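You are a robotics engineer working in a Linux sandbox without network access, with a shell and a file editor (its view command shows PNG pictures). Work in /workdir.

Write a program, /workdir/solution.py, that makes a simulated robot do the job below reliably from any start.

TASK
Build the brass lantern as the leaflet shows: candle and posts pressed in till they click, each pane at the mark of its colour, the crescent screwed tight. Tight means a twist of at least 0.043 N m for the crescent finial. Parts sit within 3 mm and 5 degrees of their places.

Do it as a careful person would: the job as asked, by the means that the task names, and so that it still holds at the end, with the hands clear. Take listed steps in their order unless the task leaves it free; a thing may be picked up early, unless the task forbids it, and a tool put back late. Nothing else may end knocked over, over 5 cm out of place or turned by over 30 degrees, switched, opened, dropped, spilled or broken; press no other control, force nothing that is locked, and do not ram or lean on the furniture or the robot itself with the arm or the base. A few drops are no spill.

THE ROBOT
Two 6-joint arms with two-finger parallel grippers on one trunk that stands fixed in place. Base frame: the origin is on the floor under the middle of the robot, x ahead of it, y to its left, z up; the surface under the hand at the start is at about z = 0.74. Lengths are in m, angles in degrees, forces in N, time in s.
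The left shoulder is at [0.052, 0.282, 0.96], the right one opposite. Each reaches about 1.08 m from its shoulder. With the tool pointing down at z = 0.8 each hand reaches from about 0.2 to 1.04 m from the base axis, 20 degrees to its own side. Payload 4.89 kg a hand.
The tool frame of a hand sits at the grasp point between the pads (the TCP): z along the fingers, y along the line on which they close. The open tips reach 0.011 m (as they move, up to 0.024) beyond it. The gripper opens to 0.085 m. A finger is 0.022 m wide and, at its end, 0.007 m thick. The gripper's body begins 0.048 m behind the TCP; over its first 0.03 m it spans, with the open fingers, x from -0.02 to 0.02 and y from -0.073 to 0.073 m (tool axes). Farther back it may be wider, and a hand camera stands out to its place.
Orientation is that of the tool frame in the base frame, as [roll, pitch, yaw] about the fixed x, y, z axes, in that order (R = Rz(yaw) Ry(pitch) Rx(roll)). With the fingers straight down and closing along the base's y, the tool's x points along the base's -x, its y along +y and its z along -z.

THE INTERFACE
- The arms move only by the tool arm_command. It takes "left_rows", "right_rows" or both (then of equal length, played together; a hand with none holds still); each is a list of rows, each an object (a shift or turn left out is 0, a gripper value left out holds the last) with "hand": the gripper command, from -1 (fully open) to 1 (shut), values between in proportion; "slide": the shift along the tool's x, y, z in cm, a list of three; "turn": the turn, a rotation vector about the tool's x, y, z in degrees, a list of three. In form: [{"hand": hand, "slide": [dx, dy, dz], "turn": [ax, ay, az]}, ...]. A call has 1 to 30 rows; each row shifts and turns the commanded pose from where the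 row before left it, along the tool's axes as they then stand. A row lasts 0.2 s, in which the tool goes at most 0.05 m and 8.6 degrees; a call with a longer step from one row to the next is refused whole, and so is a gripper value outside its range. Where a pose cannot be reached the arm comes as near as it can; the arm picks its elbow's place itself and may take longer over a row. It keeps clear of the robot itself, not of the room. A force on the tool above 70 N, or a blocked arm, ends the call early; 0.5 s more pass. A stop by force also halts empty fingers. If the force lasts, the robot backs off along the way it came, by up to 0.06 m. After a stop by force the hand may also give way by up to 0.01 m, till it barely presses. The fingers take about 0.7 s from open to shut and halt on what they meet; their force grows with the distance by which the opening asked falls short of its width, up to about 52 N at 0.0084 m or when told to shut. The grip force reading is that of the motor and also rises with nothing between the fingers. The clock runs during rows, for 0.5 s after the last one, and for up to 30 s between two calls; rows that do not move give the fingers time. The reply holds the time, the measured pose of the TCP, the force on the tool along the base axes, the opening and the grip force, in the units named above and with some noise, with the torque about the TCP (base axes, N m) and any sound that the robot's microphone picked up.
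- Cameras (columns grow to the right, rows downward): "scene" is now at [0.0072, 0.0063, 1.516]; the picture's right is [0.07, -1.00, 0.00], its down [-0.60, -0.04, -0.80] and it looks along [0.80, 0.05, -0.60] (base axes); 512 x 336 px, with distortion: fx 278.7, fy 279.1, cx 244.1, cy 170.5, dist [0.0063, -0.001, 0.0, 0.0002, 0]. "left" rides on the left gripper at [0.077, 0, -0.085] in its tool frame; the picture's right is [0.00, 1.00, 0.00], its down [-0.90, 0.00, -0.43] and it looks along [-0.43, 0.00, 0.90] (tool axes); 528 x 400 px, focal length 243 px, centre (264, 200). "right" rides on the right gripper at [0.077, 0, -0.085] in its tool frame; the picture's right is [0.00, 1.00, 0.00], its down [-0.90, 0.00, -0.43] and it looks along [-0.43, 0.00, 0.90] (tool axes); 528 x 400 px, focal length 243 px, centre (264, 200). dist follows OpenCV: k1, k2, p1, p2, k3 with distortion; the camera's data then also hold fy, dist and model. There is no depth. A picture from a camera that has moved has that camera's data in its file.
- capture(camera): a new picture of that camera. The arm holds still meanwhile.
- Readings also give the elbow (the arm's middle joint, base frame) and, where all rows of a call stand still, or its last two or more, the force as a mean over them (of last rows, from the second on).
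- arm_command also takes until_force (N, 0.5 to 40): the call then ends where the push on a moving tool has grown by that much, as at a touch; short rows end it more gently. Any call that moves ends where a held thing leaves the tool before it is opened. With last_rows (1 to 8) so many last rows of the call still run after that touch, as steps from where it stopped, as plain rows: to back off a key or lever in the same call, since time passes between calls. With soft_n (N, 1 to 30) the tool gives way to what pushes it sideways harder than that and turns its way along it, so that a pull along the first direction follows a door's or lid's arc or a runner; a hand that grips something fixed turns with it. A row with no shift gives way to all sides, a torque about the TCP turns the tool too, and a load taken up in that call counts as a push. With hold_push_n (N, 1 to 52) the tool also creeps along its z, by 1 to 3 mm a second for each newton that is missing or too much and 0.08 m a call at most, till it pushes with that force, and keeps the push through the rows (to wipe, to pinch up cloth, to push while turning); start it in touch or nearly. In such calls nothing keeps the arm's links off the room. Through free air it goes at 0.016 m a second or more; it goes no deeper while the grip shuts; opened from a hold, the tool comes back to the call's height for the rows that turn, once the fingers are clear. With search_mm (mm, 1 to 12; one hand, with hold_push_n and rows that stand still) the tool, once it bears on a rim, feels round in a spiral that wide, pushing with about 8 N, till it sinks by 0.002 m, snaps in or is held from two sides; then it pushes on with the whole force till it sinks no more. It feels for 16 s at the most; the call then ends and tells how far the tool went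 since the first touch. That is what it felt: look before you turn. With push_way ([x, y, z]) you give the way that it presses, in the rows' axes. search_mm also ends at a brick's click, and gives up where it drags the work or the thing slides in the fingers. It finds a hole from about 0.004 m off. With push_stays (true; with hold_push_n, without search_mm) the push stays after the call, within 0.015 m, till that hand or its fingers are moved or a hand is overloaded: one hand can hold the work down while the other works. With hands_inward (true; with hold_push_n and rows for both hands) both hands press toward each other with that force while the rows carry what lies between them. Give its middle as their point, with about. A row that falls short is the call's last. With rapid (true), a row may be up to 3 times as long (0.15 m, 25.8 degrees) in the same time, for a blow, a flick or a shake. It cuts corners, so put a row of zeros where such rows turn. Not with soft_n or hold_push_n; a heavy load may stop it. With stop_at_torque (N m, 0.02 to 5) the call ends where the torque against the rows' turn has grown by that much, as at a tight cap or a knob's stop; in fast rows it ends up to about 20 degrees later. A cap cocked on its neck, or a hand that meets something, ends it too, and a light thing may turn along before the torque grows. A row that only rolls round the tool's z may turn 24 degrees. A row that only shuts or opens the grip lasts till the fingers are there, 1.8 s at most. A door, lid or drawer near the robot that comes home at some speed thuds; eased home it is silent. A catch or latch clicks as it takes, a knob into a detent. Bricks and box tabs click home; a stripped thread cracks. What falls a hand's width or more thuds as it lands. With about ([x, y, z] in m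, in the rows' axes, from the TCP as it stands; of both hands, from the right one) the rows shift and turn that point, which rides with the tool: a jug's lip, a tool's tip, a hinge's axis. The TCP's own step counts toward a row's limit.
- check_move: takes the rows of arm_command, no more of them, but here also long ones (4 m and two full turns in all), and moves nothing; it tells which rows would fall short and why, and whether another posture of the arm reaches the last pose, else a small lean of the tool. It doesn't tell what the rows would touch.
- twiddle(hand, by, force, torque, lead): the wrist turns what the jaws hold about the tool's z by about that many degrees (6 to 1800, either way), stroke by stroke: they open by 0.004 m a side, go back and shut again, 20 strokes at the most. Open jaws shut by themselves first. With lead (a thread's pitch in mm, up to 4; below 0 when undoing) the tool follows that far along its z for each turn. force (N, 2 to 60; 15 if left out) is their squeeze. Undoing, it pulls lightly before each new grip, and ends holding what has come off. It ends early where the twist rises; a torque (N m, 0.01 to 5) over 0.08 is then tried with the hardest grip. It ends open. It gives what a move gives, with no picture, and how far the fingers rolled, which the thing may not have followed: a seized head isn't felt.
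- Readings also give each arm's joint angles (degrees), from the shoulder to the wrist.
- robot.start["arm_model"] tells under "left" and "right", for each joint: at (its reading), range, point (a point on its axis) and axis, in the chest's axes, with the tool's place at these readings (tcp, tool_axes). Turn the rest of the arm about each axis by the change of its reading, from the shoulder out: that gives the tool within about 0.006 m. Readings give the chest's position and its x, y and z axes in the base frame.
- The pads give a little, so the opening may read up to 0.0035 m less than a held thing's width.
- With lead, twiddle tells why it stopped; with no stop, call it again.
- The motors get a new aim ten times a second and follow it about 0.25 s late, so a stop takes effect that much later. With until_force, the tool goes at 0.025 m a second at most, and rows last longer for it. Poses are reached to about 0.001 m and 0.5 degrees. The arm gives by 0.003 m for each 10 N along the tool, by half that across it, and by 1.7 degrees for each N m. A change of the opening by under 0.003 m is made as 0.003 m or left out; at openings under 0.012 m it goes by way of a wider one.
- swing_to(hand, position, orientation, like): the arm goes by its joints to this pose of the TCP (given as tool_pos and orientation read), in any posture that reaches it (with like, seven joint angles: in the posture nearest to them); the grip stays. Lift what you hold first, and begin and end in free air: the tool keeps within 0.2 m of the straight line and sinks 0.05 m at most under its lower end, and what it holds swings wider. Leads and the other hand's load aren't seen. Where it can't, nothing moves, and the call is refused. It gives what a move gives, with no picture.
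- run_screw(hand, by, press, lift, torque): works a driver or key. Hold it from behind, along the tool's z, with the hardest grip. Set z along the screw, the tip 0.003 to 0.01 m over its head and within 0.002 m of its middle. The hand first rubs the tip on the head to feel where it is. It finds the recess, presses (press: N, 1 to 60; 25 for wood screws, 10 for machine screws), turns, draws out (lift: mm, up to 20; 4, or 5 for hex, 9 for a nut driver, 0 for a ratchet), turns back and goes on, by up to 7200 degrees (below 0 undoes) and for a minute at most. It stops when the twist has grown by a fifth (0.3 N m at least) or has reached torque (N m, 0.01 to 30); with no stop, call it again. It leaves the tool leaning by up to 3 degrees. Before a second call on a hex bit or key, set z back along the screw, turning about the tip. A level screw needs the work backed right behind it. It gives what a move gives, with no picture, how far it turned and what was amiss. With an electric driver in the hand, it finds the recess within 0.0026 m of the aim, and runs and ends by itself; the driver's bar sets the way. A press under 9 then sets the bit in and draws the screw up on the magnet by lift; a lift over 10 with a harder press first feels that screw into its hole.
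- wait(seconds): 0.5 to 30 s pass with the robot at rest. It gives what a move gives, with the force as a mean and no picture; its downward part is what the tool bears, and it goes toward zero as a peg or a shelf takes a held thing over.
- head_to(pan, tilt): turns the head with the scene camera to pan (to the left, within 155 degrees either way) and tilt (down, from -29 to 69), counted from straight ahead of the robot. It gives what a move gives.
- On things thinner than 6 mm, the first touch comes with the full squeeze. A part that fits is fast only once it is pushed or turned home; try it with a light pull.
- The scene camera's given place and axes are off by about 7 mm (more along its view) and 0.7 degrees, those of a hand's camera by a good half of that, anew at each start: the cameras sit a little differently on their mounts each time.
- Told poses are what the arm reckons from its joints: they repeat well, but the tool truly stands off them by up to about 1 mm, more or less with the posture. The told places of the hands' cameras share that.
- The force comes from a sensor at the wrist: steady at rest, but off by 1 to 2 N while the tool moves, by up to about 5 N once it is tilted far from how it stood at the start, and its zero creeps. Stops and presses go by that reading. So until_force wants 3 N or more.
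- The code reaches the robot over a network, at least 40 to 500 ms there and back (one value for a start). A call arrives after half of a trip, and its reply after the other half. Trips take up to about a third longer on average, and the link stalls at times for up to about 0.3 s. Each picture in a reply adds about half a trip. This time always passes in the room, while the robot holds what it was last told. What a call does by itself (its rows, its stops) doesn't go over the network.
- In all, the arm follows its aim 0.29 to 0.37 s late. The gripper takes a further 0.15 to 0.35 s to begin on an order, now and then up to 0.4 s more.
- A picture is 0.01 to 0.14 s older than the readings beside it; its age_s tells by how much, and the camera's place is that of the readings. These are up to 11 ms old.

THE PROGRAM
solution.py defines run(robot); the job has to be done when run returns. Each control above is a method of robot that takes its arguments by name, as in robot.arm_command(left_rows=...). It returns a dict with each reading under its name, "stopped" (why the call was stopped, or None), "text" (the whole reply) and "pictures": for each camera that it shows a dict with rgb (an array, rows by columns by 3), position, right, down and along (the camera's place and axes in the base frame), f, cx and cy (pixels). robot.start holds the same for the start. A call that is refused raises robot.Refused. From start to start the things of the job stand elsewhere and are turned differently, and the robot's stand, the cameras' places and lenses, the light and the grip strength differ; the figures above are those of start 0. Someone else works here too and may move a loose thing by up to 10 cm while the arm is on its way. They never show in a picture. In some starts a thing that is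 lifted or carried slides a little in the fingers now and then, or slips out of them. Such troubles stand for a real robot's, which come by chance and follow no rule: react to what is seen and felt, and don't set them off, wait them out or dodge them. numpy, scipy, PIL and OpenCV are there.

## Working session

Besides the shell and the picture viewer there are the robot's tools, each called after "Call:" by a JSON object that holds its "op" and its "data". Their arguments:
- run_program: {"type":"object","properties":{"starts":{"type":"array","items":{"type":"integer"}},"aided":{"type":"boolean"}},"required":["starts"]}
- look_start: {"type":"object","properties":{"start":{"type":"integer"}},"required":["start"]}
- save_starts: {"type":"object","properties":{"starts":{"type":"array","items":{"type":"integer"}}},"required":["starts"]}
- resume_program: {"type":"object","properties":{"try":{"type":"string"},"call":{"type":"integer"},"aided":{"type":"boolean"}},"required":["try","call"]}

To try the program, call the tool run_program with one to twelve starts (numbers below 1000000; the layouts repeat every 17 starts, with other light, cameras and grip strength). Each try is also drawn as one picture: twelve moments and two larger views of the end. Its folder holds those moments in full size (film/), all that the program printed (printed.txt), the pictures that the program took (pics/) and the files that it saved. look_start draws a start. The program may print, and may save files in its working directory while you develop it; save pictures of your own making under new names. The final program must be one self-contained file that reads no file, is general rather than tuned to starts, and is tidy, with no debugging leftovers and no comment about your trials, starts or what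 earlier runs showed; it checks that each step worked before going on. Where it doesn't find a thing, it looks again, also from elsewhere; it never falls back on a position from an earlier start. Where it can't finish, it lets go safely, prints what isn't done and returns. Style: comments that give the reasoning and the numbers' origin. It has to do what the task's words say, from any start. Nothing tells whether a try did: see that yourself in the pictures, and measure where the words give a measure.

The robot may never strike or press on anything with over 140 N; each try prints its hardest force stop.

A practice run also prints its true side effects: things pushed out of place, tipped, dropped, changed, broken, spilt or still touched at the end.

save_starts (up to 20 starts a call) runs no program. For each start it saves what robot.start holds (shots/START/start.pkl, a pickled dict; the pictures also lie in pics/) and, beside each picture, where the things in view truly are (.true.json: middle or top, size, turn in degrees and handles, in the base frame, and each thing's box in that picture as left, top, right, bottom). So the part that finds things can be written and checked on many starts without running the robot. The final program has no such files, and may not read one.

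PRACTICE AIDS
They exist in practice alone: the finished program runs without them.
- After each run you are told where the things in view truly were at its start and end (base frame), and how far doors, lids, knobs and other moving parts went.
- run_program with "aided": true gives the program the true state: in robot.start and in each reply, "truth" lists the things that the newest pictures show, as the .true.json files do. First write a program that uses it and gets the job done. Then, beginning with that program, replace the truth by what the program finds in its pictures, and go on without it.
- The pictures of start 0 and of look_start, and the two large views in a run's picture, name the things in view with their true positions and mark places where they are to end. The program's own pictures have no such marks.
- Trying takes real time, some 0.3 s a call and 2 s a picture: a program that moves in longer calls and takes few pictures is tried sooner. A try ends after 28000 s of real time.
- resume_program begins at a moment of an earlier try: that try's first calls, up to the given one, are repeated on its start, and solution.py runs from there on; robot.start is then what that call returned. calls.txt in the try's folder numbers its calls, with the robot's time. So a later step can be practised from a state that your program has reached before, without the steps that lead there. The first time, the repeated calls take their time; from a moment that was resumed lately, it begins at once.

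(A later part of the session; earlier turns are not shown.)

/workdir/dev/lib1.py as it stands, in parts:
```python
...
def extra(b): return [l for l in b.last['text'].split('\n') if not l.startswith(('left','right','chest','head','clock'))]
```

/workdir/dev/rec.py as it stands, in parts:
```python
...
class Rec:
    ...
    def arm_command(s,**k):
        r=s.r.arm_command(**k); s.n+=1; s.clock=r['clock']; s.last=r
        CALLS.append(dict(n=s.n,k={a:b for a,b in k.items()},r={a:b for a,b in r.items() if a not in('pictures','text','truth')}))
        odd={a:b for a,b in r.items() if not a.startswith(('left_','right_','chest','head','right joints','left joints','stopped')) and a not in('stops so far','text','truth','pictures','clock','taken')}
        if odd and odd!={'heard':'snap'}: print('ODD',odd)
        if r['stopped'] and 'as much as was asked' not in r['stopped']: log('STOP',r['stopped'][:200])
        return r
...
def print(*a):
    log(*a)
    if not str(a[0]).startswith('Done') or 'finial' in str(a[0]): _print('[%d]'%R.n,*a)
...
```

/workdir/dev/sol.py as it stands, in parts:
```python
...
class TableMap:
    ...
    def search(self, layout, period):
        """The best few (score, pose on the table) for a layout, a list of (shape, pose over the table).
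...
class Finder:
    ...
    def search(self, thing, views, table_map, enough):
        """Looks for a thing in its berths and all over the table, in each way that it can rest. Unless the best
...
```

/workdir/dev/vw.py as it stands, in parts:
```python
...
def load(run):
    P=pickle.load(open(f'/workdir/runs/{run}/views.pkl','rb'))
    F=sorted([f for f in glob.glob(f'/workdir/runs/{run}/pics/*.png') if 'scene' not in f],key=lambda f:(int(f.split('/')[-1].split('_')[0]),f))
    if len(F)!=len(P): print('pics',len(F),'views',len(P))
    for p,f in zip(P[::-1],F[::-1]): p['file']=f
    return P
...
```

Call:
{"op": "run_program", "data": {"starts": [221,222,223,224,225,226,227,228,229,230,231,232]}}

```text
start 221: the program ran to its end; ended at 1359 s after 656 calls; force stops 0; side effects: none; picture: runs/039_start221/film.png
truly, at the start (base frame, m): lantern base middle [0.859, -0.035, 0.754], turned -99.0 degrees; red pane middle [0.835, -0.198, 0.798], turned -95.0 degrees; green pane middle [0.888, -0.333, 0.798], turned -95.0 degrees; blue pane middle [0.83, -0.263, 0.798], turned -95.0 degrees; red pane middle [0.893, -0.268, 0.798], turned -95.0 degrees; green pane middle [0.824, -0.328, 0.798], turned -95.0 degrees; blue pane middle [0.899, -0.204, 0.798], turned -95.0 degrees; lantern crown middle [0.995, 0.154, 0.747], turned 96.0 degrees; lantern dome middle [1.006, -0.22, 0.781], turned 52.0 degrees; battery candle middle [0.801, 0.097, 0.758], turned -140.0 degrees; lantern post middle [0.798, 0.333, 0.806], turned -93.0 degrees; lantern post middle [0.795, 0.278, 0.806], turned -93.0 degrees; lantern post middle [0.793, 0.223, 0.806], turned -93.0 degrees; lantern post middle [0.854, 0.331, 0.806], turned -93.0 degrees;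 lantern post middle [0.851, 0.276, 0.806], turned -93.0 degrees; lantern post middle [0.849, 0.221, 0.806], turned -93.0 degrees
truly, at the end (base frame, m): lantern base middle [0.681, -0.024, 0.754], turned -100.0 degrees; red pane middle [0.663, 0.023, 0.802], turned -159.0 degrees; red pane middle [0.698, -0.071, 0.802], turned 20.0 degrees; green pane middle [0.631, -0.015, 0.802], turned -100.0 degrees; blue pane middle [0.651, -0.061, 0.802], turned -40.0 degrees; lantern crown middle [0.681, -0.024, 0.855], turned 140.0 degrees; lantern dome middle [0.681, -0.024, 0.896], turned 78.0 degrees; lantern post middle [0.726, -0.061, 0.811], turned -129.0 degrees; lantern post middle [0.627, -0.044, 0.811], turned -131.0 degrees; lantern post middle [0.671, -0.081, 0.811], turned -129.0 degrees; lantern post middle [0.691, 0.033, 0.811], turned -130.0 degrees; lantern post middle [0.636, 0.013, 0.811], turned -100.0 degrees; crescent finial middle [0.681, -0.024, 0.952], turned -71.0 degrees; drilled block middle [0.823, 0.277, 0.752], turned -93.0 degrees; grooved block middle [0.861, -0.266, 0.753], turned -95.0 degrees
Done: base.
Done: candle.
Done: posts.
Done: panes.
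Done: crown.
Done: dome.
Done: finial.

start 222: the program ran to its end; ended at 1380 s after 691 calls; force stops 0; side effects: none; picture: runs/039_start222/film.png
truly, at the start (base frame, m): lantern base middle [0.861, 0.011, 0.754], turned -97.0 degrees; red pane middle [0.763, -0.146, 0.798], turned -90.0 degrees; green pane middle [0.827, -0.276, 0.798], turned -90.0 degrees; blue pane middle [0.763, -0.211, 0.798], turned -90.0 degrees; red pane middle [0.827, -0.211, 0.798], turned -90.0 degrees; green pane middle [0.763, -0.276, 0.798], turned -90.0 degrees; blue pane middle [0.827, -0.146, 0.798], turned -90.0 degrees; lantern crown middle [0.993, 0.222, 0.747], turned 84.0 degrees; lantern dome middle [1.027, -0.056, 0.781], turned 164.0 degrees; battery candle middle [0.778, 0.146, 0.758], turned -27.0 degrees; lantern post middle [0.816, 0.349, 0.806], turned -97.0 degrees; lantern post middle [0.809, 0.295, 0.806], turned -97.0 degrees; lantern post middle [0.802, 0.24, 0.806], turned -97.0 degrees; lantern post middle [0.871, 0.342, 0.806], turned -97.0 degrees; lantern post middle [0.864, 0.288, 0.806], turned -97.0 degrees; lantern post middle [0.858, 0.233, 0.806], turned -97.0 degrees
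truly, at the end (base frame, m): lantern base middle [0.663, -0.031, 0.754], turned -104.0 degrees; red pane middle [0.649, 0.018, 0.802], turned -164.0 degrees; blue pane middle [0.697, 0.006, 0.802], turned -44.0 degrees; red pane middle [0.678, -0.079, 0.802], turned 16.0 degrees; green pane middle [0.616, -0.02, 0.802], turned -104.0 degrees; blue pane middle [0.629, -0.068, 0.802], turned -44.0 degrees; lantern crown middle [0.663, -0.031, 0.855], turned 75.0 degrees; lantern dome middle [0.663, -0.031, 0.896], turned -167.0 degrees; battery candle middle [0.663, -0.031, 0.784], turned 105.0 degrees; lantern post middle [0.705, -0.071, 0.811], turned -134.0 degrees; lantern post middle [0.607, -0.047, 0.811], turned -133.0 degrees; lantern post middle [0.649, -0.087, 0.811], turned -105.0 degrees; lantern post middle [0.677, 0.026, 0.811], turned -133.0 degrees; lantern post middle [0.719, -0.014, 0.811], turned -132.0 degrees; lantern post middle [0.621, 0.009, 0.811], turned -103.0 degrees; crescent finial middle [0.663, -0.031, 0.952], turned -17.0 degrees
Done: base.
Trying again: the base has been moved.
Done: candle.
Done: posts.
Done: panes.
Done: crown.
Done: dome.
Done: finial.

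start 223: the program ran to its end; ended at 1631 s after 777 calls; force stops 0; side effects: none; picture: runs/039_start223/film.png
truly, at the start (base frame, m): lantern base middle [0.843, -0.029, 0.754], turned -114.0 degrees; red pane middle [0.888, -0.204, 0.798], turned -82.0 degrees; green pane middle [0.969, -0.324, 0.798], turned -82.0 degrees; blue pane middle [0.897, -0.269, 0.798], turned -82.0 degrees; red pane middle [0.96, -0.26, 0.798], turned -82.0 degrees; green pane middle [0.906, -0.333, 0.798], turned -82.0 degrees; blue pane middle [0.952, -0.196, 0.798], turned -82.0 degrees; lantern crown middle [1.016, 0.137, 0.747], turned -87.0 degrees; lantern dome middle [1.003, -0.039, 0.781], turned -98.0 degrees; battery candle middle [0.855, 0.162, 0.758], turned -85.0 degrees; lantern post middle [0.845, 0.368, 0.806], turned -80.0 degrees; lantern post middle [0.854, 0.314, 0.806], turned -80.0 degrees; lantern post middle [0.864, 0.259, 0.806], turned -80.0 degrees; lantern post middle [0.9, 0.378, 0.806], turned -80.0 degrees; lantern post middle [0.91, 0.324, 0.806], turned -80.0 degrees; lantern post middle [0.919, 0.269, 0.806], turned -80.0 degrees
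truly, at the end (base frame, m): lantern base middle [0.723, 0.06, 0.754], turned -114.0 degrees; red pane middle [0.729, 0.01, 0.802], turned -174.0 degrees; green pane middle [0.678, 0.08, 0.802], turned 66.0 degrees; blue pane middle [0.683, 0.03, 0.802], turned -54.0 degrees; lantern crown middle [0.724, 0.06, 0.855], turned -115.0 degrees; lantern dome middle [0.724, 0.06, 0.896], turned -117.0 degrees; battery candle middle [0.723, 0.06, 0.784], turned 126.0 degrees; lantern post middle [0.7, 0.007, 0.811], turned -113.0 degrees; lantern post middle [0.666, 0.054, 0.811], turned -116.0 degrees; lantern post middle [0.757, 0.013, 0.811], turned -83.0 degrees; lantern post middle [0.689, 0.107, 0.811], turned -115.0 degrees; lantern post middle [0.747, 0.113, 0.811], turned -84.0 degrees; crescent finial middle [0.724, 0.06, 0.952], turned -57.0 degrees; drilled block middle [0.882, 0.319, 0.752], turned -80.0 degrees
Done: base.
Done: candle.
Done: posts.
Trying again: the pane had to be moved to where it can be gripped well.
Trying again: the pane had to be moved to where it can be gripped well.
Trying again: the pane slipped out of the right hand.
Trying again: the pane had to be moved to where it can be gripped well.
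Done: panes.
Done: crown.
Done: dome.
Done: finial.

start 224: the program ran to its end; ended at 1425 s after 701 calls; force stops 0; side effects: none; picture: runs/039_start224/film.png
truly, at the start (base frame, m): lantern base middle [0.91, -0.183, 0.754], turned 81.0 degrees; red pane middle [0.89, -0.376, 0.798], turned -111.0 degrees; green pane middle [0.904, -0.52, 0.798], turned -111.0 degrees; blue pane middle [0.867, -0.436, 0.798], turned -111.0 degrees; red pane middle [0.927, -0.459, 0.798], turned -111.0 degrees; green pane middle [0.844, -0.497, 0.798], turned -111.0 degrees; blue pane middle [0.95, -0.398, 0.798], turned -111.0 degrees; lantern crown middle [0.989, 0.031, 0.747], turned -94.0 degrees; lantern dome middle [1.056, -0.123, 0.781], turned 84.0 degrees; battery candle middle [0.697, -0.098, 0.758], turned -121.0 degrees; lantern post middle [0.785, 0.188, 0.806], turned -93.0 degrees; lantern post middle [0.783, 0.133, 0.806], turned -93.0 degrees; lantern post middle [0.78, 0.078, 0.806], turned -93.0 degrees; lantern post middle [0.841, 0.186, 0.806], turned -93.0 degrees; lantern post middle [0.839, 0.131, 0.806], turned -93.0 degrees; lantern post middle [0.836, 0.076, 0.806], turned -93.0 degrees
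truly, at the end (base frame, m): lantern base middle [0.62, 0.082, 0.754], turned 75.0 degrees; red pane middle [0.632, 0.033, 0.802], turned 15.0 degrees; green pane middle [0.571, 0.094, 0.802], turned -105.0 degrees; blue pane middle [0.583, 0.044, 0.802], turned -45.0 degrees; lantern crown middle [0.62, 0.082, 0.855], turned -46.0 degrees; lantern dome middle [0.62, 0.082, 0.896], turned 72.0 degrees; lantern post middle [0.605, 0.026, 0.811], turned -87.0 degrees; lantern post middle [0.579, 0.123, 0.811], turned -73.0 degrees; lantern post middle [0.564, 0.067, 0.811], turned -74.0 degrees; lantern post middle [0.661, 0.04, 0.811], turned -105.0 degrees; lantern post middle [0.635, 0.137, 0.811], turned -77.0 degrees; crescent finial middle [0.62, 0.082, 0.952], turned -79.0 degrees; drilled block middle [0.811, 0.132, 0.752], turned -93.0 degrees; grooved block middle [0.895, -0.447, 0.753], turned -110.0 degrees
Done: base.
Trying again: the candle isn't where it was.
Done: candle.
Done: posts.
Trying again: the pane slipped out of the right hand.
Done: panes.
Done: crown.
Done: dome.
Done: finial.

start 225: the program ran to its end; ended at 1340 s after 653 calls; force stops 0; side effects: none; picture: runs/039_start225/film.png
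truly, at the start (base frame, m): lantern base middle [0.761, -0.079, 0.754], turned -72.0 degrees; red pane middle [0.769, -0.248, 0.798], turned -79.0 degrees; green pane middle [0.857, -0.362, 0.798], turned -79.0 degrees; blue pane middle [0.782, -0.311, 0.798], turned -79.0 degrees; red pane middle [0.845, -0.299, 0.798], turned -79.0 degrees; green pane middle [0.795, -0.375, 0.798], turned -79.0 degrees; blue pane middle [0.832, -0.235, 0.798], turned -79.0 degrees; lantern crown middle [0.952, 0.185, 0.747], turned -101.0 degrees; lantern dome middle [0.98, -0.07, 0.781], turned -46.0 degrees; battery candle middle [0.789, 0.114, 0.758], turned -165.0 degrees; lantern post middle [0.73, 0.296, 0.806], turned -67.0 degrees; lantern post middle [0.751, 0.245, 0.806], turned -67.0 degrees; lantern post middle [0.772, 0.194, 0.806], turned -67.0 degrees; lantern post middle [0.782, 0.317, 0.806], turned -67.0 degrees; lantern post middle [0.803, 0.267, 0.806], turned -67.0 degrees; lantern post middle [0.824, 0.216, 0.806], turned -67.0 degrees
truly, at the end (base frame, m): lantern base middle [0.704, -0.023, 0.754], turned -76.0 degrees; red pane middle [0.668, 0.012, 0.802], turned -136.0 degrees; green pane middle [0.652, -0.035, 0.802], turned -76.0 degrees; blue pane middle [0.689, -0.072, 0.802], turned -16.0 degrees; lantern crown middle [0.703, -0.023, 0.855], turned -77.0 degrees; lantern dome middle [0.703, -0.023, 0.896], turned -19.0 degrees; lantern post middle [0.662, -0.063, 0.811], turned -107.0 degrees; lantern post middle [0.717, -0.08, 0.811], turned -106.0 degrees; lantern post middle [0.648, -0.007, 0.811], turned -84.0 degrees; lantern post middle [0.759, -0.04, 0.811], turned -105.0 degrees; lantern post middle [0.69, 0.033, 0.811], turned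 -107.0 degrees; crescent finial middle [0.703, -0.023, 0.952], turned -79.0 degrees; drilled block middle [0.777, 0.256, 0.752], turned -67.0 degrees; grooved block middle [0.813, -0.305, 0.753], turned -79.0 degrees
Done: base.
Done: candle.
Done: posts.
Done: panes.
Done: crown.
Done: dome.
Done: finial.

start 226: the program ran to its end; ended at 1416 s after 663 calls; force stops 0; side effects: none; picture: runs/039_start226/film.png
truly, at the start (base frame, m): lantern base middle [0.885, -0.07, 0.754], turned -90.0 degrees; red pane middle [0.777, -0.312, 0.798], turned -93.0 degrees; green pane middle [0.834, -0.445, 0.798], turned -93.0 degrees; blue pane middle [0.774, -0.376, 0.798], turned -93.0 degrees; red pane middle [0.838, -0.38, 0.798], turned -93.0 degrees; green pane middle [0.771, -0.441, 0.798], turned -93.0 degrees; blue pane middle [0.841, -0.315, 0.798], turned -93.0 degrees; lantern crown middle [1.017, 0.232, 0.747], turned -12.0 degrees; lantern dome middle [0.946, -0.403, 0.781], turned 149.0 degrees; battery candle middle [0.873, 0.065, 0.758], turned 50.0 degrees; lantern post middle [0.82, 0.323, 0.806], turned -107.0 degrees; lantern post middle [0.804, 0.27, 0.806], turned -107.0 degrees; lantern post middle [0.788, 0.217, 0.806], turned -107.0 degrees; lantern post middle [0.874, 0.306, 0.806], turned -107.0 degrees; lantern post middle [0.858, 0.253, 0.806], turned -107.0 degrees; lantern post middle [0.841, 0.201, 0.806], turned -107.0 degrees
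truly, at the end (base frame, m): lantern base middle [0.723, -0.023, 0.754], turned -99.0 degrees; red pane middle [0.706, 0.024, 0.802], turned -159.0 degrees; red pane middle [0.74, -0.07, 0.802], turned 21.0 degrees; green pane middle [0.673, -0.015, 0.802], turned -99.0 degrees; blue pane middle [0.692, -0.062, 0.802], turned -39.0 degrees; lantern crown middle [0.723, -0.023, 0.855], turned 20.0 degrees; lantern dome middle [0.723, -0.023, 0.896], turned 138.0 degrees; lantern post middle [0.768, -0.059, 0.811], turned -130.0 degrees; lantern post middle [0.669, -0.044, 0.811], turned -130.0 degrees; lantern post middle [0.714, -0.08, 0.811], turned -130.0 degrees; lantern post middle [0.678, 0.013, 0.811], turned -129.0 degrees; crescent finial middle [0.723, -0.023, 0.952], turned -72.0 degrees; grooved block middle [0.806, -0.378, 0.753], turned -93.0 degrees; drilled block middle [0.831, 0.262, 0.752], turned -107.0 degrees
Done: base.
Done: candle.
Done: posts.
Done: panes.
Done: crown.
Done: dome.
Done: finial.

start 227: the program ran to its end; ended at 1647 s after 724 calls; force stops 0; side effects: none; picture: runs/039_start227/film.png
truly, at the start (base frame, m): lantern base middle [0.847, -0.048, 0.754], turned -178.0 degrees; red pane middle [0.778, -0.257, 0.798], turned -114.0 degrees; green pane middle [0.783, -0.402, 0.798], turned -114.0 degrees; blue pane middle [0.752, -0.316, 0.798], turned -114.0 degrees; red pane middle [0.81, -0.343, 0.798], turned -114.0 degrees; green pane middle [0.725, -0.376, 0.798], turned -114.0 degrees; blue pane middle [0.837, -0.284, 0.798], turned -114.0 degrees; lantern crown middle [0.981, 0.14, 0.747], turned -79.0 degrees; lantern dome middle [0.985, -0.341, 0.781], turned -98.0 degrees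; battery candle middle [0.753, 0.128, 0.758], turned -2.0 degrees; lantern post middle [0.724, 0.329, 0.806], turned -73.0 degrees; lantern post middle [0.74, 0.276, 0.806], turned -73.0 degrees; lantern post middle [0.756, 0.224, 0.806], turned -73.0 degrees; lantern post middle [0.777, 0.345, 0.806], turned -73.0 degrees; lantern post middle [0.793, 0.293, 0.806], turned -73.0 degrees; lantern post middle [0.81, 0.24, 0.806], turned -73.0 degrees
truly, at the end (base frame, m): lantern base middle [0.786, -0.004, 0.754], turned -178.0 degrees; green pane middle [0.788, -0.054, 0.802], turned -178.0 degrees; blue pane middle [0.741, 0.019, 0.802], turned -118.0 degrees; red pane middle [0.743, -0.03, 0.802], turned -58.0 degrees; lantern crown middle [0.786, -0.004, 0.855], turned -58.0 degrees; lantern dome middle [0.786, -0.004, 0.896], turned -60.0 degrees; battery candle middle [0.786, -0.004, 0.784], turned 121.0 degrees; lantern post middle [0.817, -0.053, 0.811], turned -87.0 degrees; lantern post middle [0.759, -0.055, 0.811], turned -87.0 degrees; lantern post middle [0.728, -0.006, 0.811], turned -88.0 degrees; lantern post middle [0.755, 0.045, 0.811], turned -88.0 degrees; crescent finial middle [0.786, -0.004, 0.952], turned -60.0 degrees; drilled block middle [0.767, 0.284, 0.752], turned -73.0 degrees; grooved block middle [0.781, -0.33, 0.753], turned -114.0 degrees
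Done: base.
Done: candle.
Done: posts.
Trying again: the pane didn't go in.
Done: panes.
Done: crown.
Done: dome.
Done: finial.

start 228: the program ran to its end; ended at 1480 s after 703 calls; force stops 0; side effects: none; picture: runs/039_start228/film.png
truly, at the start (base frame, m): lantern base middle [0.913, -0.179, 0.754], turned -145.0 degrees; red pane middle [0.847, -0.369, 0.798], turned -90.0 degrees; green pane middle [0.912, -0.498, 0.798], turned -90.0 degrees; blue pane middle [0.848, -0.434, 0.798], turned -90.0 degrees; red pane middle [0.912, -0.433, 0.798], turned -90.0 degrees; green pane middle [0.848, -0.499, 0.798], turned -90.0 degrees; blue pane middle [0.911, -0.368, 0.798], turned -90.0 degrees; lantern crown middle [1.005, 0.018, 0.747], turned -90.0 degrees; lantern dome middle [0.734, -0.165, 0.781], turned -165.0 degrees; battery candle middle [0.897, 0.077, 0.758], turned -75.0 degrees; lantern post middle [0.73, 0.108, 0.806], turned -94.0 degrees; lantern post middle [0.727, 0.053, 0.806], turned -94.0 degrees; lantern post middle [0.724, -0.002, 0.806], turned -94.0 degrees; lantern post middle [0.786, 0.104, 0.806], turned -94.0 degrees; lantern post middle [0.783, 0.049, 0.806], turned -94.0 degrees; lantern post middle [0.779, -0.006, 0.806], turned -94.0 degrees
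truly, at the end (base frame, m): lantern base middle [0.681, -0.15, 0.754], turned -148.0 degrees; blue pane middle [0.63, -0.153, 0.802], turned -88.0 degrees; red pane middle [0.656, -0.194, 0.802], turned -28.0 degrees; green pane middle [0.654, -0.107, 0.802], turned -148.0 degrees; lantern crown middle [0.681, -0.15, 0.855], turned -89.0 degrees; lantern dome middle [0.681, -0.15, 0.896], turned -151.0 degrees; lantern post middle [0.631, -0.181, 0.811], turned -118.0 degrees; lantern post middle [0.682, -0.208, 0.811], turned -118.0 degrees; lantern post middle [0.679, -0.092, 0.811], turned -119.0 degrees; lantern post middle [0.63, -0.123, 0.811], turned -119.0 degrees; crescent finial middle [0.681, -0.15, 0.952], turned -91.0 degrees; grooved block middle [0.879, -0.433, 0.753], turned -90.0 degrees; drilled block middle [0.755, 0.051, 0.752], turned -94.0 degrees
Done: base.
Trying again: the candle isn't where it was.
Done: candle.
Done: posts.
Done: panes.
Done: crown.
Done: dome.
Done: finial.

start 229: the program ran to its end; ended at 1523 s after 803 calls; force stops 0; side effects: none; picture: runs/039_start229/film.png
truly, at the start (base frame, m): lantern base middle [0.882, -0.037, 0.754], turned 102.0 degrees; red pane middle [0.782, -0.187, 0.798], turned -98.0 degrees; green pane middle [0.828, -0.324, 0.798], turned -98.0 degrees; blue pane middle [0.773, -0.251, 0.798], turned -98.0 degrees; red pane middle [0.837, -0.26, 0.798], turned -98.0 degrees; green pane middle [0.765, -0.316, 0.798], turned -98.0 degrees; blue pane middle [0.845, -0.195, 0.798], turned -98.0 degrees; lantern crown middle [1.019, 0.245, 0.747], turned -62.0 degrees; lantern dome middle [0.983, -0.313, 0.781], turned 118.0 degrees; battery candle middle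 [0.77, 0.147, 0.758], turned -74.0 degrees; lantern post middle [0.744, 0.339, 0.806], turned -57.0 degrees; lantern post middle [0.774, 0.293, 0.806], turned -57.0 degrees; lantern post middle [0.804, 0.247, 0.806], turned -57.0 degrees; lantern post middle [0.791, 0.369, 0.806], turned -57.0 degrees; lantern post middle [0.821, 0.323, 0.806], turned -57.0 degrees; lantern post middle [0.851, 0.278, 0.806], turned -57.0 degrees
truly, at the end (base frame, m): lantern base middle [0.765, -0.004, 0.754], turned 102.0 degrees; red pane middle [0.731, 0.034, 0.802], turned -138.0 degrees; green pane middle [0.715, -0.014, 0.802], turned -78.0 degrees; blue pane middle [0.75, -0.052, 0.802], turned 161.0 degrees; lantern crown middle [0.765, -0.004, 0.855], turned -79.0 degrees; lantern dome middle [0.765, -0.004, 0.896], turned 159.0 degrees; battery candle middle [0.765, -0.004, 0.784], turned -24.0 degrees; lantern post middle [0.776, -0.06, 0.811], turned -49.0 degrees; lantern post middle [0.721, -0.042, 0.811], turned -48.0 degrees; lantern post middle [0.709, 0.015, 0.811], turned -80.0 degrees; lantern post middle [0.753, 0.053, 0.811], turned -78.0 degrees; crescent finial middle [0.765, -0.004, 0.952], turned -51.0 degrees; drilled block middle [0.797, 0.308, 0.752], turned -57.0 degrees; grooved block middle [0.805, -0.255, 0.753], turned -98.0 degrees
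Done: base.
Trying again: the candle isn't where it was.
Done: candle.
Done: posts.
Trying again: the pane slipped out of the right hand.
Trying again: the pane didn't go in.
Trying again: the pane slipped out of the right hand.
Done: panes.
Done: crown.
Done: dome.
Done: finial.

start 230: the program ran to its end; ended at 1429 s after 703 calls; force stops 0; side effects: none; picture: runs/039_start230/film.png
truly, at the start (base frame, m): lantern base middle [0.855, -0.048, 0.754], turned -83.0 degrees; red pane middle [0.86, -0.206, 0.798], turned -115.0 degrees; green pane middle [0.864, -0.351, 0.798], turned -115.0 degrees; blue pane middle [0.833, -0.265, 0.798], turned -115.0 degrees; red pane middle [0.891, -0.292, 0.798], turned -115.0 degrees; green pane middle [0.806, -0.325, 0.798], turned -115.0 degrees; blue pane middle [0.918, -0.233, 0.798], turned -115.0 degrees; lantern crown middle [1.026, 0.109, 0.747], turned -93.0 degrees; lantern dome middle [1.019, -0.072, 0.781], turned -23.0 degrees; battery candle middle [0.754, 0.094, 0.758], turned 50.0 degrees; lantern post middle [0.853, 0.342, 0.806], turned -85.0 degrees; lantern post middle [0.858, 0.287, 0.806], turned -85.0 degrees; lantern post middle [0.863, 0.233, 0.806], turned -85.0 degrees; lantern post middle [0.909, 0.347, 0.806], turned -85.0 degrees; lantern post middle [0.914, 0.292, 0.806], turned -85.0 degrees; lantern post middle [0.919, 0.238, 0.806], turned -85.0 degrees
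truly, at the end (base frame, m): lantern base middle [0.702, -0.066, 0.754], turned -83.0 degrees; red pane middle [0.673, -0.028, 0.802], turned -143.0 degrees; blue pane middle [0.721, -0.02, 0.802], turned 157.0 degrees; green pane middle [0.652, -0.074, 0.802], turned -83.0 degrees; blue pane middle [0.683, -0.113, 0.802], turned 157.0 degrees; lantern crown middle [0.702, -0.066, 0.855], turned -84.0 degrees; lantern dome middle [0.702, -0.066, 0.896], turned -26.0 degrees; battery candle middle [0.702, -0.066, 0.784], turned -179.0 degrees; lantern post middle [0.656, -0.101, 0.811], turned -173.0 degrees; lantern post middle [0.709, -0.124, 0.811], turned -174.0 degrees; lantern post middle [0.648, -0.044, 0.811], turned -112.0 degrees; lantern post middle [0.755, -0.088, 0.811], turned -111.0 degrees; lantern post middle [0.694, -0.009, 0.811], turned -112.0 degrees; lantern post middle [0.748, -0.031, 0.811], turned -102.0 degrees; crescent finial middle [0.702, -0.066, 0.952], turned -26.0 degrees; grooved block middle [0.862, -0.279, 0.753], turned -115.0 degrees
Done: base.
Done: candle.
Done: posts.
Trying again: the pane slipped out of the right hand.
Done: panes.
Done: crown.
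Done: dome.
Done: finial.

start 231: the program ran to its end; ended at 1367 s after 656 calls; force stops 0; side effects: none; picture: runs/039_start231/film.png
truly, at the start (base frame, m): lantern base middle [0.844, -0.032, 0.754], turned 177.0 degrees; red pane middle [0.862, -0.18, 0.798], turned -89.0 degrees; green pane middle [0.929, -0.309, 0.798], turned -89.0 degrees; blue pane middle [0.863, -0.245, 0.798], turned -89.0 degrees; red pane middle [0.927, -0.244, 0.798], turned -89.0 degrees; green pane middle [0.865, -0.31, 0.798], turned -89.0 degrees; blue pane middle [0.926, -0.179, 0.798], turned -89.0 degrees; lantern crown middle [1.009, 0.162, 0.747], turned -78.0 degrees; lantern dome middle [1.027, -0.048, 0.781], turned -63.0 degrees; battery candle middle [0.873, 0.121, 0.758], turned 109.0 degrees; lantern post middle [0.814, 0.361, 0.806], turned -90.0 degrees; lantern post middle [0.815, 0.306, 0.806], turned -90.0 degrees; lantern post middle [0.815, 0.251, 0.806], turned -90.0 degrees; lantern post middle [0.87, 0.362, 0.806], turned -90.0 degrees; lantern post middle [0.871, 0.307, 0.806], turned -90.0 degrees; lantern post middle [0.871, 0.252, 0.806], turned -90.0 degrees
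truly, at the end (base frame, m): lantern base middle [0.703, -0.109, 0.754], turned 176.0 degrees; red pane middle [0.658, -0.132, 0.802], turned -64.0 degrees; green pane middle [0.7, -0.159, 0.802], turned -4.0 degrees; blue pane middle [0.661, -0.082, 0.802], turned -124.0 degrees; green pane middle [0.705, -0.059, 0.802], turned 176.0 degrees; lantern crown middle [0.703, -0.109, 0.855], turned -65.0 degrees; lantern dome middle [0.703, -0.109, 0.896], turned -67.0 degrees; lantern post middle [0.671, -0.157, 0.811], turned 169.0 degrees; lantern post middle [0.729, -0.161, 0.811], turned -154.0 degrees; lantern post middle [0.645, -0.105, 0.811], turned -124.0 degrees; lantern post middle [0.677, -0.057, 0.811], turned -124.0 degrees; lantern post middle [0.735, -0.061, 0.811], turned -123.0 degrees; crescent finial middle [0.703, -0.109, 0.952], turned -37.0 degrees; drilled block middle [0.843, 0.306, 0.752], turned -90.0 degrees; grooved block middle [0.895, -0.245, 0.753], turned -89.0 degrees
Done: base.
Done: candle.
Done: posts.
Done: panes.
Done: crown.
Done: dome.
Done: finial.

start 232: the program ran to its end; ended at 1629 s after 697 calls; force stops 0; side effects: none; picture: runs/039_start232/film.png
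truly, at the start (base frame, m): lantern base middle [0.769, 0.04, 0.754], turned -56.0 degrees; red pane middle [0.825, -0.126, 0.798], turned -87.0 degrees; green pane middle [0.896, -0.252, 0.798], turned -87.0 degrees; blue pane middle [0.829, -0.191, 0.798], turned -87.0 degrees; red pane middle [0.893, -0.187, 0.798], turned -87.0 degrees; green pane middle [0.832, -0.256, 0.798], turned -87.0 degrees; blue pane middle [0.889, -0.123, 0.798], turned -87.0 degrees; lantern crown middle [0.997, 0.251, 0.747], turned -89.0 degrees; lantern dome middle [1.012, -0.125, 0.781], turned 151.0 degrees; battery candle middle [0.865, 0.242, 0.758], turned 94.0 degrees; lantern post middle [0.837, 0.451, 0.806], turned -99.0 degrees; lantern post middle [0.828, 0.396, 0.806], turned -99.0 degrees; lantern post middle [0.819, 0.342, 0.806], turned -99.0 degrees; lantern post middle [0.892, 0.442, 0.806], turned -99.0 degrees; lantern post middle [0.883, 0.387, 0.806], turned -99.0 degrees; lantern post middle [0.875, 0.333, 0.806], turned -99.0 degrees
truly, at the end (base frame, m): lantern base middle [0.723, 0.079, 0.754], turned -60.0 degrees; red pane middle [0.679, 0.104, 0.802], turned -120.0 degrees; green pane middle [0.677, 0.053, 0.802], turned -60.0 degrees; blue pane middle [0.722, 0.029, 0.802], turned 0.0 degrees; lantern crown middle [0.723, 0.079, 0.855], turned -61.0 degrees; lantern dome middle [0.723, 0.079, 0.896], turned 177.0 degrees; battery candle middle [0.723, 0.079, 0.784], turned 120.0 degrees; lantern post middle [0.665, 0.079, 0.811], turned -120.0 degrees; lantern post middle [0.752, 0.029, 0.811], turned -121.0 degrees; lantern post middle [0.694, 0.029, 0.811], turned -121.0 degrees; lantern post middle [0.752, 0.13, 0.811], turned -121.0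 degrees; lantern post middle [0.694, 0.13, 0.811], turned -121.0 degrees; crescent finial middle [0.723, 0.079, 0.952], turned -63.0 degrees; drilled block middle [0.856, 0.392, 0.752], turned -99.0 degrees; grooved block middle [0.861, -0.189, 0.753], turned -87.0 degrees
Done: base.
Done: candle.
Done: posts.
Done: panes.
Done: crown.
Done: dome.
Trying again: the left hand missed the finial.
Trying again: the left hand missed the finial.
Done: finial.
```

```bash
cd /workdir; ls runs/039_start223 runs/039_start223/film; python -c "
from PIL import Image; import glob
for f in sorted(glob.glob('runs/039_start223/film/*'))[-3:]+['runs/039_start223/film.png']: print(f,Image.open(f).size)"
```

```text
runs/039_start223:
calls.txt
film
film.png
pics
printed.txt
solution.py

runs/039_start223/film:
00_0s.png
01_63s.png
02_103s.png
03_173s.png
04_253s.png
05_394s.png
06_544s.png
07_790s.png
08_934s.png
09_1151s.png
10_1358s.png
11_1631s.png
runs/039_start223/film/09_1151s.png (640, 400)
runs/039_start223/film/10_1358s.png (640, 400)
runs/039_start223/film/11_1631s.png (640, 400)
runs/039_start223/film.png (1280, 1000)
```

View /workdir/runs/039_start223/film.png

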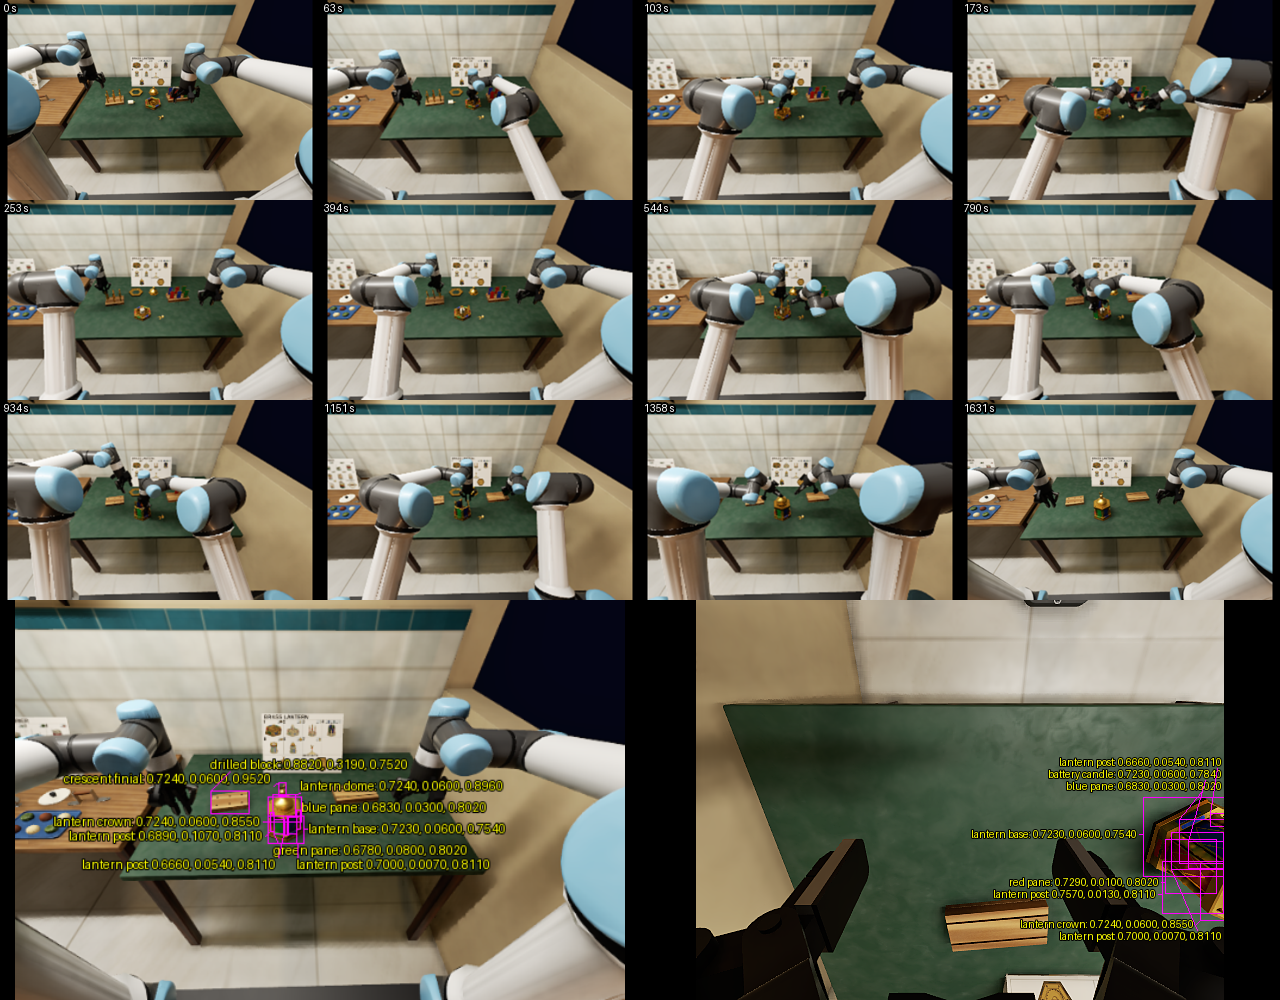

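```bash
cd /workdir; ls runs/039_start221/pics | grep png | tail -24 | tr '\n' ' '; cat runs/039_start221/pics/$(ls runs/039_start221/pics | grep json | tail -1) | head -c 600; cat dev/sheet.py
```

```text
536_right.png 539_left.png 549_left.png 550_right.png 553_left.png 554_right.png 567_left.png 568_right.png 571_right.png 581_right.png 582_left.png 585_right.png 586_left.png 600_left.png 601_right.png 604_right.png 614_left.png 615_right.png 628_left.png 629_right.png 632_left.png 633_right.png 712_left.png 713_right.png {"position": [0.3826, -0.4199, 1.1856], "right": [-0.0013, 1.0, -0.0025], "down": [0.9022, 0.0022, 0.4313], "along": [0.4313, -0.0017, -0.9022], "f": 243.0, "cx": 264.0, "cy": 200.0, "age_s": 0.109}# contact sheet of the last pictures of a clean run: sheet.py RUN firstcall lastcall
import sys,glob,re
from PIL import Image,ImageDraw
run,lo,hi=sys.argv[1],int(sys.argv[2]),int(sys.argv[3]); D=f'/workdir/runs/{run}'
caps=[int(l.split()[0]) for l in open(D+'/calls.txt') if 'capture' in l]
pics=sorted((p for p in glob.glob(D+'/pics/*.png') if not re.search(r'/000_',p)),key=lambda p:int(re.search(r'/(\d+)_[a-z]+.png',p)[1]))
assert len(caps)==len(pics),(len(caps),len(pics))
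sel=[(n,p) for n,p in zip(caps,pics) if lo<=n<=hi]
W=3 if len(sel)<=9 else 4; w,h=(528,400) if W==3 else (440,333)
S=Image.new('RGB',(W*w,h*-(-len(sel)//W)))
for k,(n,p) in enumerate(sel):
    im=Image.open(p).convert('RGB').resize((w,h)); ImageDraw.Draw(im).text((4,4),f'{n} {p.split("/")[-1]}',fill='yellow'); S.paste(im,(k%W*w,k//W*h))
S.save('/workdir/view/a.png'); print([(n,p.split('/')[-1]) for n,p in sel])
```

```bash
cd /workdir; cat > dev/ends.py <<'E'
# ends.py NNN start:x,y ... : per run, both cameras after the last pane, and the last side view of the finished lantern
import sys,glob,re,json,numpy as np
from PIL import Image,ImageDraw
S=Image.new('RGB',(1560,780))
for k,a in enumerate(sys.argv[2:]):
    s,xy=a.split(':'); x,y,*extra=map(float,xy.split(',')); D=f'/workdir/runs/{sys.argv[1]}_start{s}'
    P=sorted(glob.glob(D+'/pics/*.png'),key=lambda p:int(re.search(r'/(\d+)_[a-z]+.png',p)[1])); e=int(extra[0]) if extra else 0
    def crop(p,z,r):
        c=json.load(open(p[:-3]+'json')); d=np.array([x,y,z])-c['position']; w=d@c['along']; u,v=d@c['right']/w*243+264,d@c['down']/w*243+200; h=r/w*243
        return Image.open(p).convert('RGB').crop((int(u-h),int(v-h),int(u+h),int(v+h))).resize((195,195),Image.LANCZOS)
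    ims=[crop(p,.8,.095) for p in P[-25-e:-23-e]]+[crop(p,.86,.14) for p in P[-2:]]
    for j,im in enumerate(ims): S.paste(im,(k%4*390+j%2*195,k//4*260+0) if j<2 else (-999,-999))
    f=Image.open(sorted(glob.glob(D+'/film/*'))[-1]).convert('RGB').crop((190,140,480,260)).resize((157,65)); S.paste(f,(k%4*390,k//4*260+195))
    ImageDraw.Draw(S).text((k%4*390+170,k//4*260+215),s,fill='yellow')
S.save('/workdir/view/a.png')
E
python dev/ends.py 039 221:.681,-.024 222:.663,-.031 223:.723,.06 224:.62,.082 225:.704,-.023 226:.723,-.023 227:.786,-.004 228:.681,-.15 229:.765,-.004 230:.702,-.066 231:.703,-.109 232:.723,.079,4
```

```text
(no output)
```

View /workdir/view/a.png

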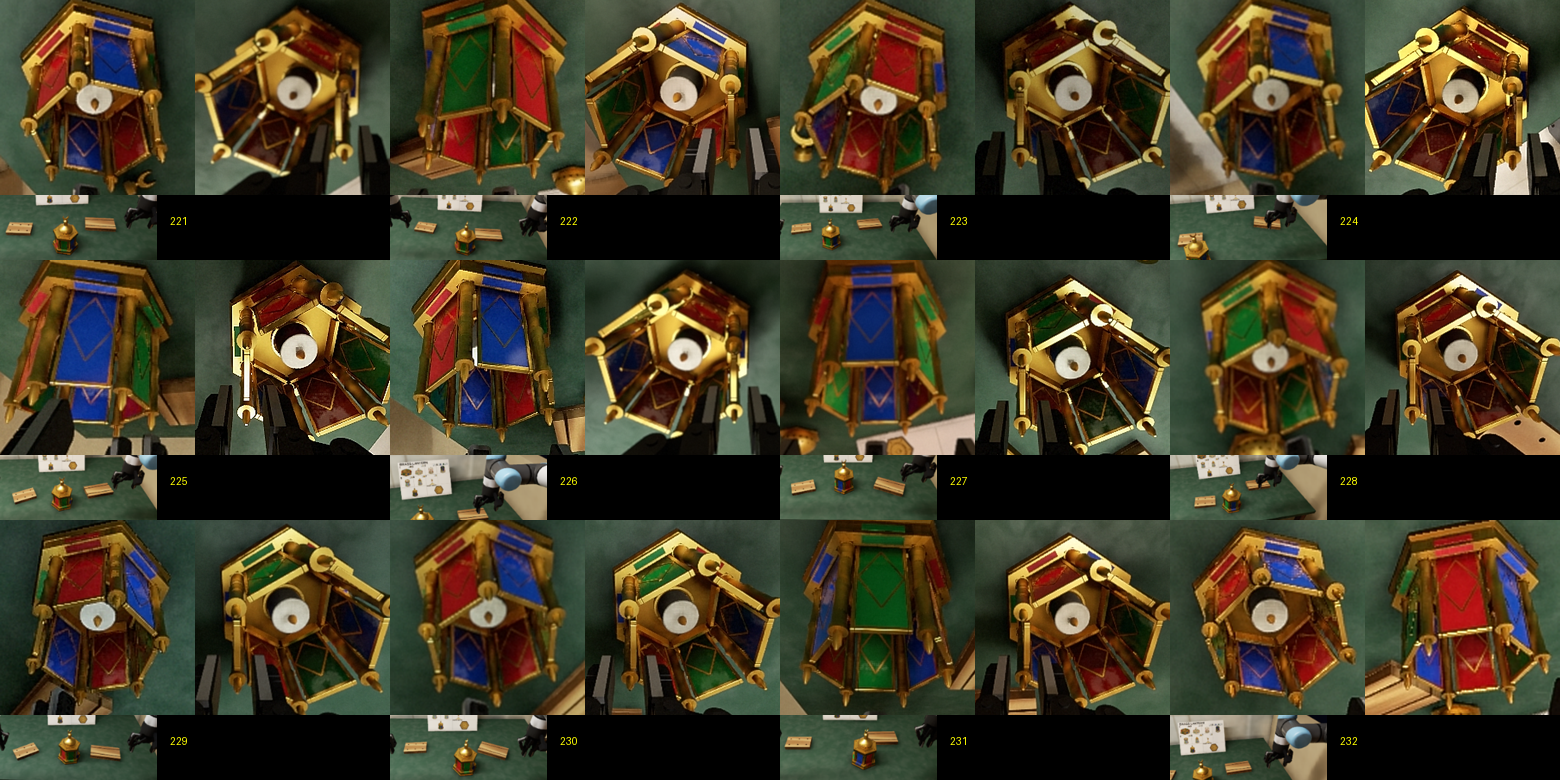

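```bash
cd /workdir; grep capture runs/039_start232/calls.txt | tail -18 | cut -d' ' -f1 | tr '\n' ' '; python dev/sheet.py 039_start232 $(grep capture runs/039_start232/calls.txt | tail -13 | head -1 | cut -d' ' -f1) $(grep capture runs/039_start232/calls.txt | tail -5 | head -1 | cut -d' ' -f1)
```

```text
549 552 553 565 566 569 579 580 589 590 599 600 612 613 616 617 694 695 [(569, '625_right.png'), (579, '636_left.png'), (580, '637_right.png'), (589, '646_left.png'), (590, '647_right.png'), (599, '656_left.png'), (600, '657_right.png'), (612, '670_left.png'), (613, '671_right.png')]
```

View /workdir/view/a.png

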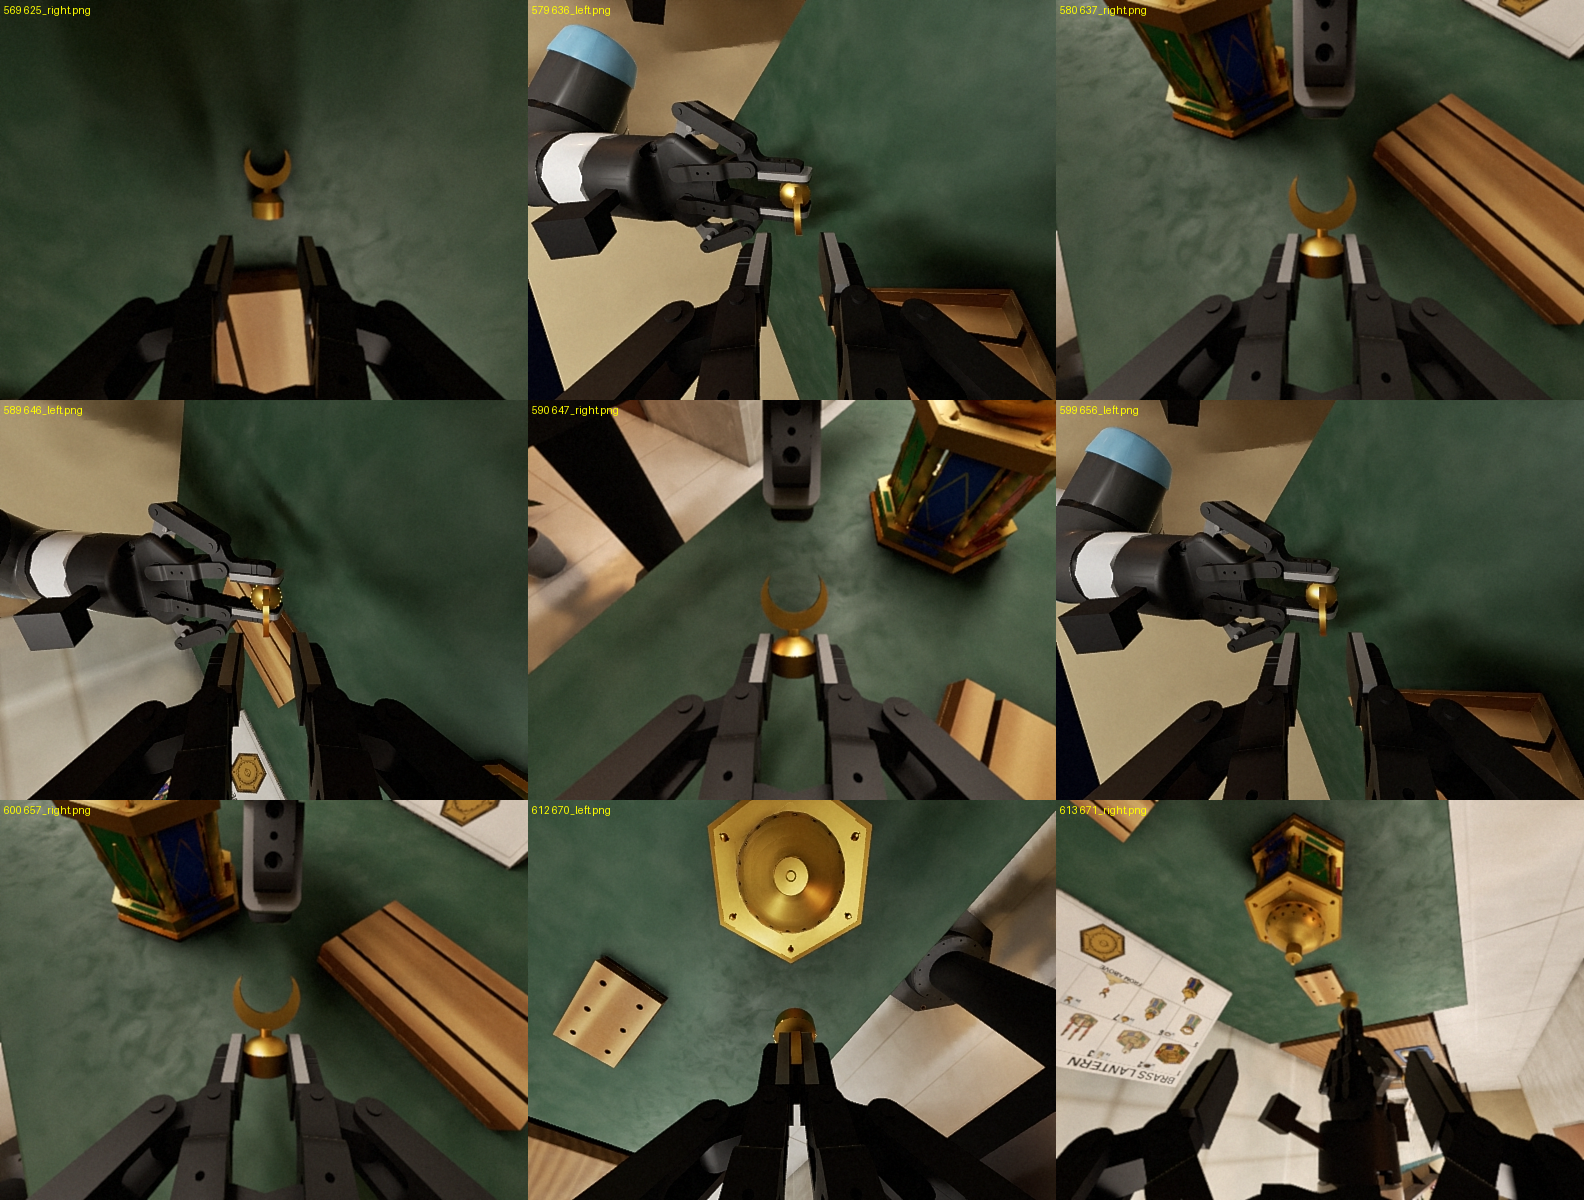

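```bash
cd /workdir; sed -n 578,612p runs/039_start232/calls.txt | tr '\n' ';'; cat > solution.py <<'E'
def run(robot):
    def show(r): print({k:r[k] for k in r if k.startswith(('left_','right_')) and k.split('_',1)[1] in('tool_pos','orientation','ft_force','ft_torque','width','finger_force')})
    show(robot.start)
    show(robot.arm_command(left_rows=[{}]*3))
    show(robot.arm_command(left_rows=[{}]*5))
E
grep -h " close " runs/037*/log.txt runs/034*/log.txt runs/029*/log.txt | cut -c1-150 | grep -v candle | awk '{print $4,$5,$6,$10,$14}' | sort | uniq -c | sort -k2,3 | head -50
```

```text
578 1326.2 s arm_command;579 1326.5 s capture;580 1326.9 s capture;581 1328.9 s arm_command;582 1331.5 s arm_command;583 1333.2 s arm_command;584 1335.0 s arm_command;585 1336.6 s arm_command;586 1339.8 s arm_command;587 1345.8 s arm_command;588 1351.9 s arm_command;589 1352.2 s capture;590 1352.8 s capture;591 1354.7 s arm_command;592 1357.3 s arm_command;593 1358.9 s arm_command;594 1360.7 s arm_command;595 1362.3 s arm_command;596 1365.7 s arm_command;597 1371.5 s arm_command;598 1377.7 s arm_command;599 1378.0 s capture;600 1378.6 s capture;601 1380.2 s arm_command;602 1382.8 s arm_command;603 1384.5 s arm_command;604 1386.5 s arm_command;605 1389.9 s arm_command;606 1391.5 s arm_command;607 1393.5 s arm_command;608 1408.6 s arm_command;609 1414.4 s arm_command;610 1421.1 s arm_command;611 1422.9 s arm_command;612 1423.2 s capture;      1 base False [(54.4, (54.4, (54.4,
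      1 crown False [(42.0, (42.0, (42.0,
      1 crown False [(42.4, (42.4, (42.4,
      1 finial True [(23.5, (23.5, (4.0,
      1 finial True [(23.5, (23.5, (4.3,
      1 finial True [(23.6, (23.6, (4.1,
      1 finial True [(23.7, (23.7, (3.9,
      1 finial True [(23.9, (23.9, (4.1,
      1 finial True [(23.9, (23.9, (4.2,
      1 finial True [(24.3, (24.3, (4.0,
      1 finial True [(24.4, (24.4, (4.1,
      1 finial True [(24.5, (24.5, (3.8,
      1 finial True [(24.5, (24.5, (4.0,
      1 finial True [(24.9, (24.9, (3.9,
      2 finial True [(24.1, (24.1, (4.1,
      2 finial True [(24.4, (24.4, (3.9,
      3 finial True [(23.7, (23.7, (4.1,
      3 finial True [(24.0, (24.0, (4.0,
      5 finial True [(24.4, (24.4, (4.0,
      6 finial True [(23.6, (23.6, (4.0,
      1 pane True [(17.8, (17.8, (4.6,
      1 pane True [(18.4, (18.4, (4.4,
      1 post True [(29.2, (29.2, (12.6,
      1 post True [(29.2, (29.2, (12.8,
      1 post True [(29.9, (29.9, (12.4,
      1 post True [(30.0, (30.0, (12.4,
      1 post True [(30.1, (30.1, (12.3,
```

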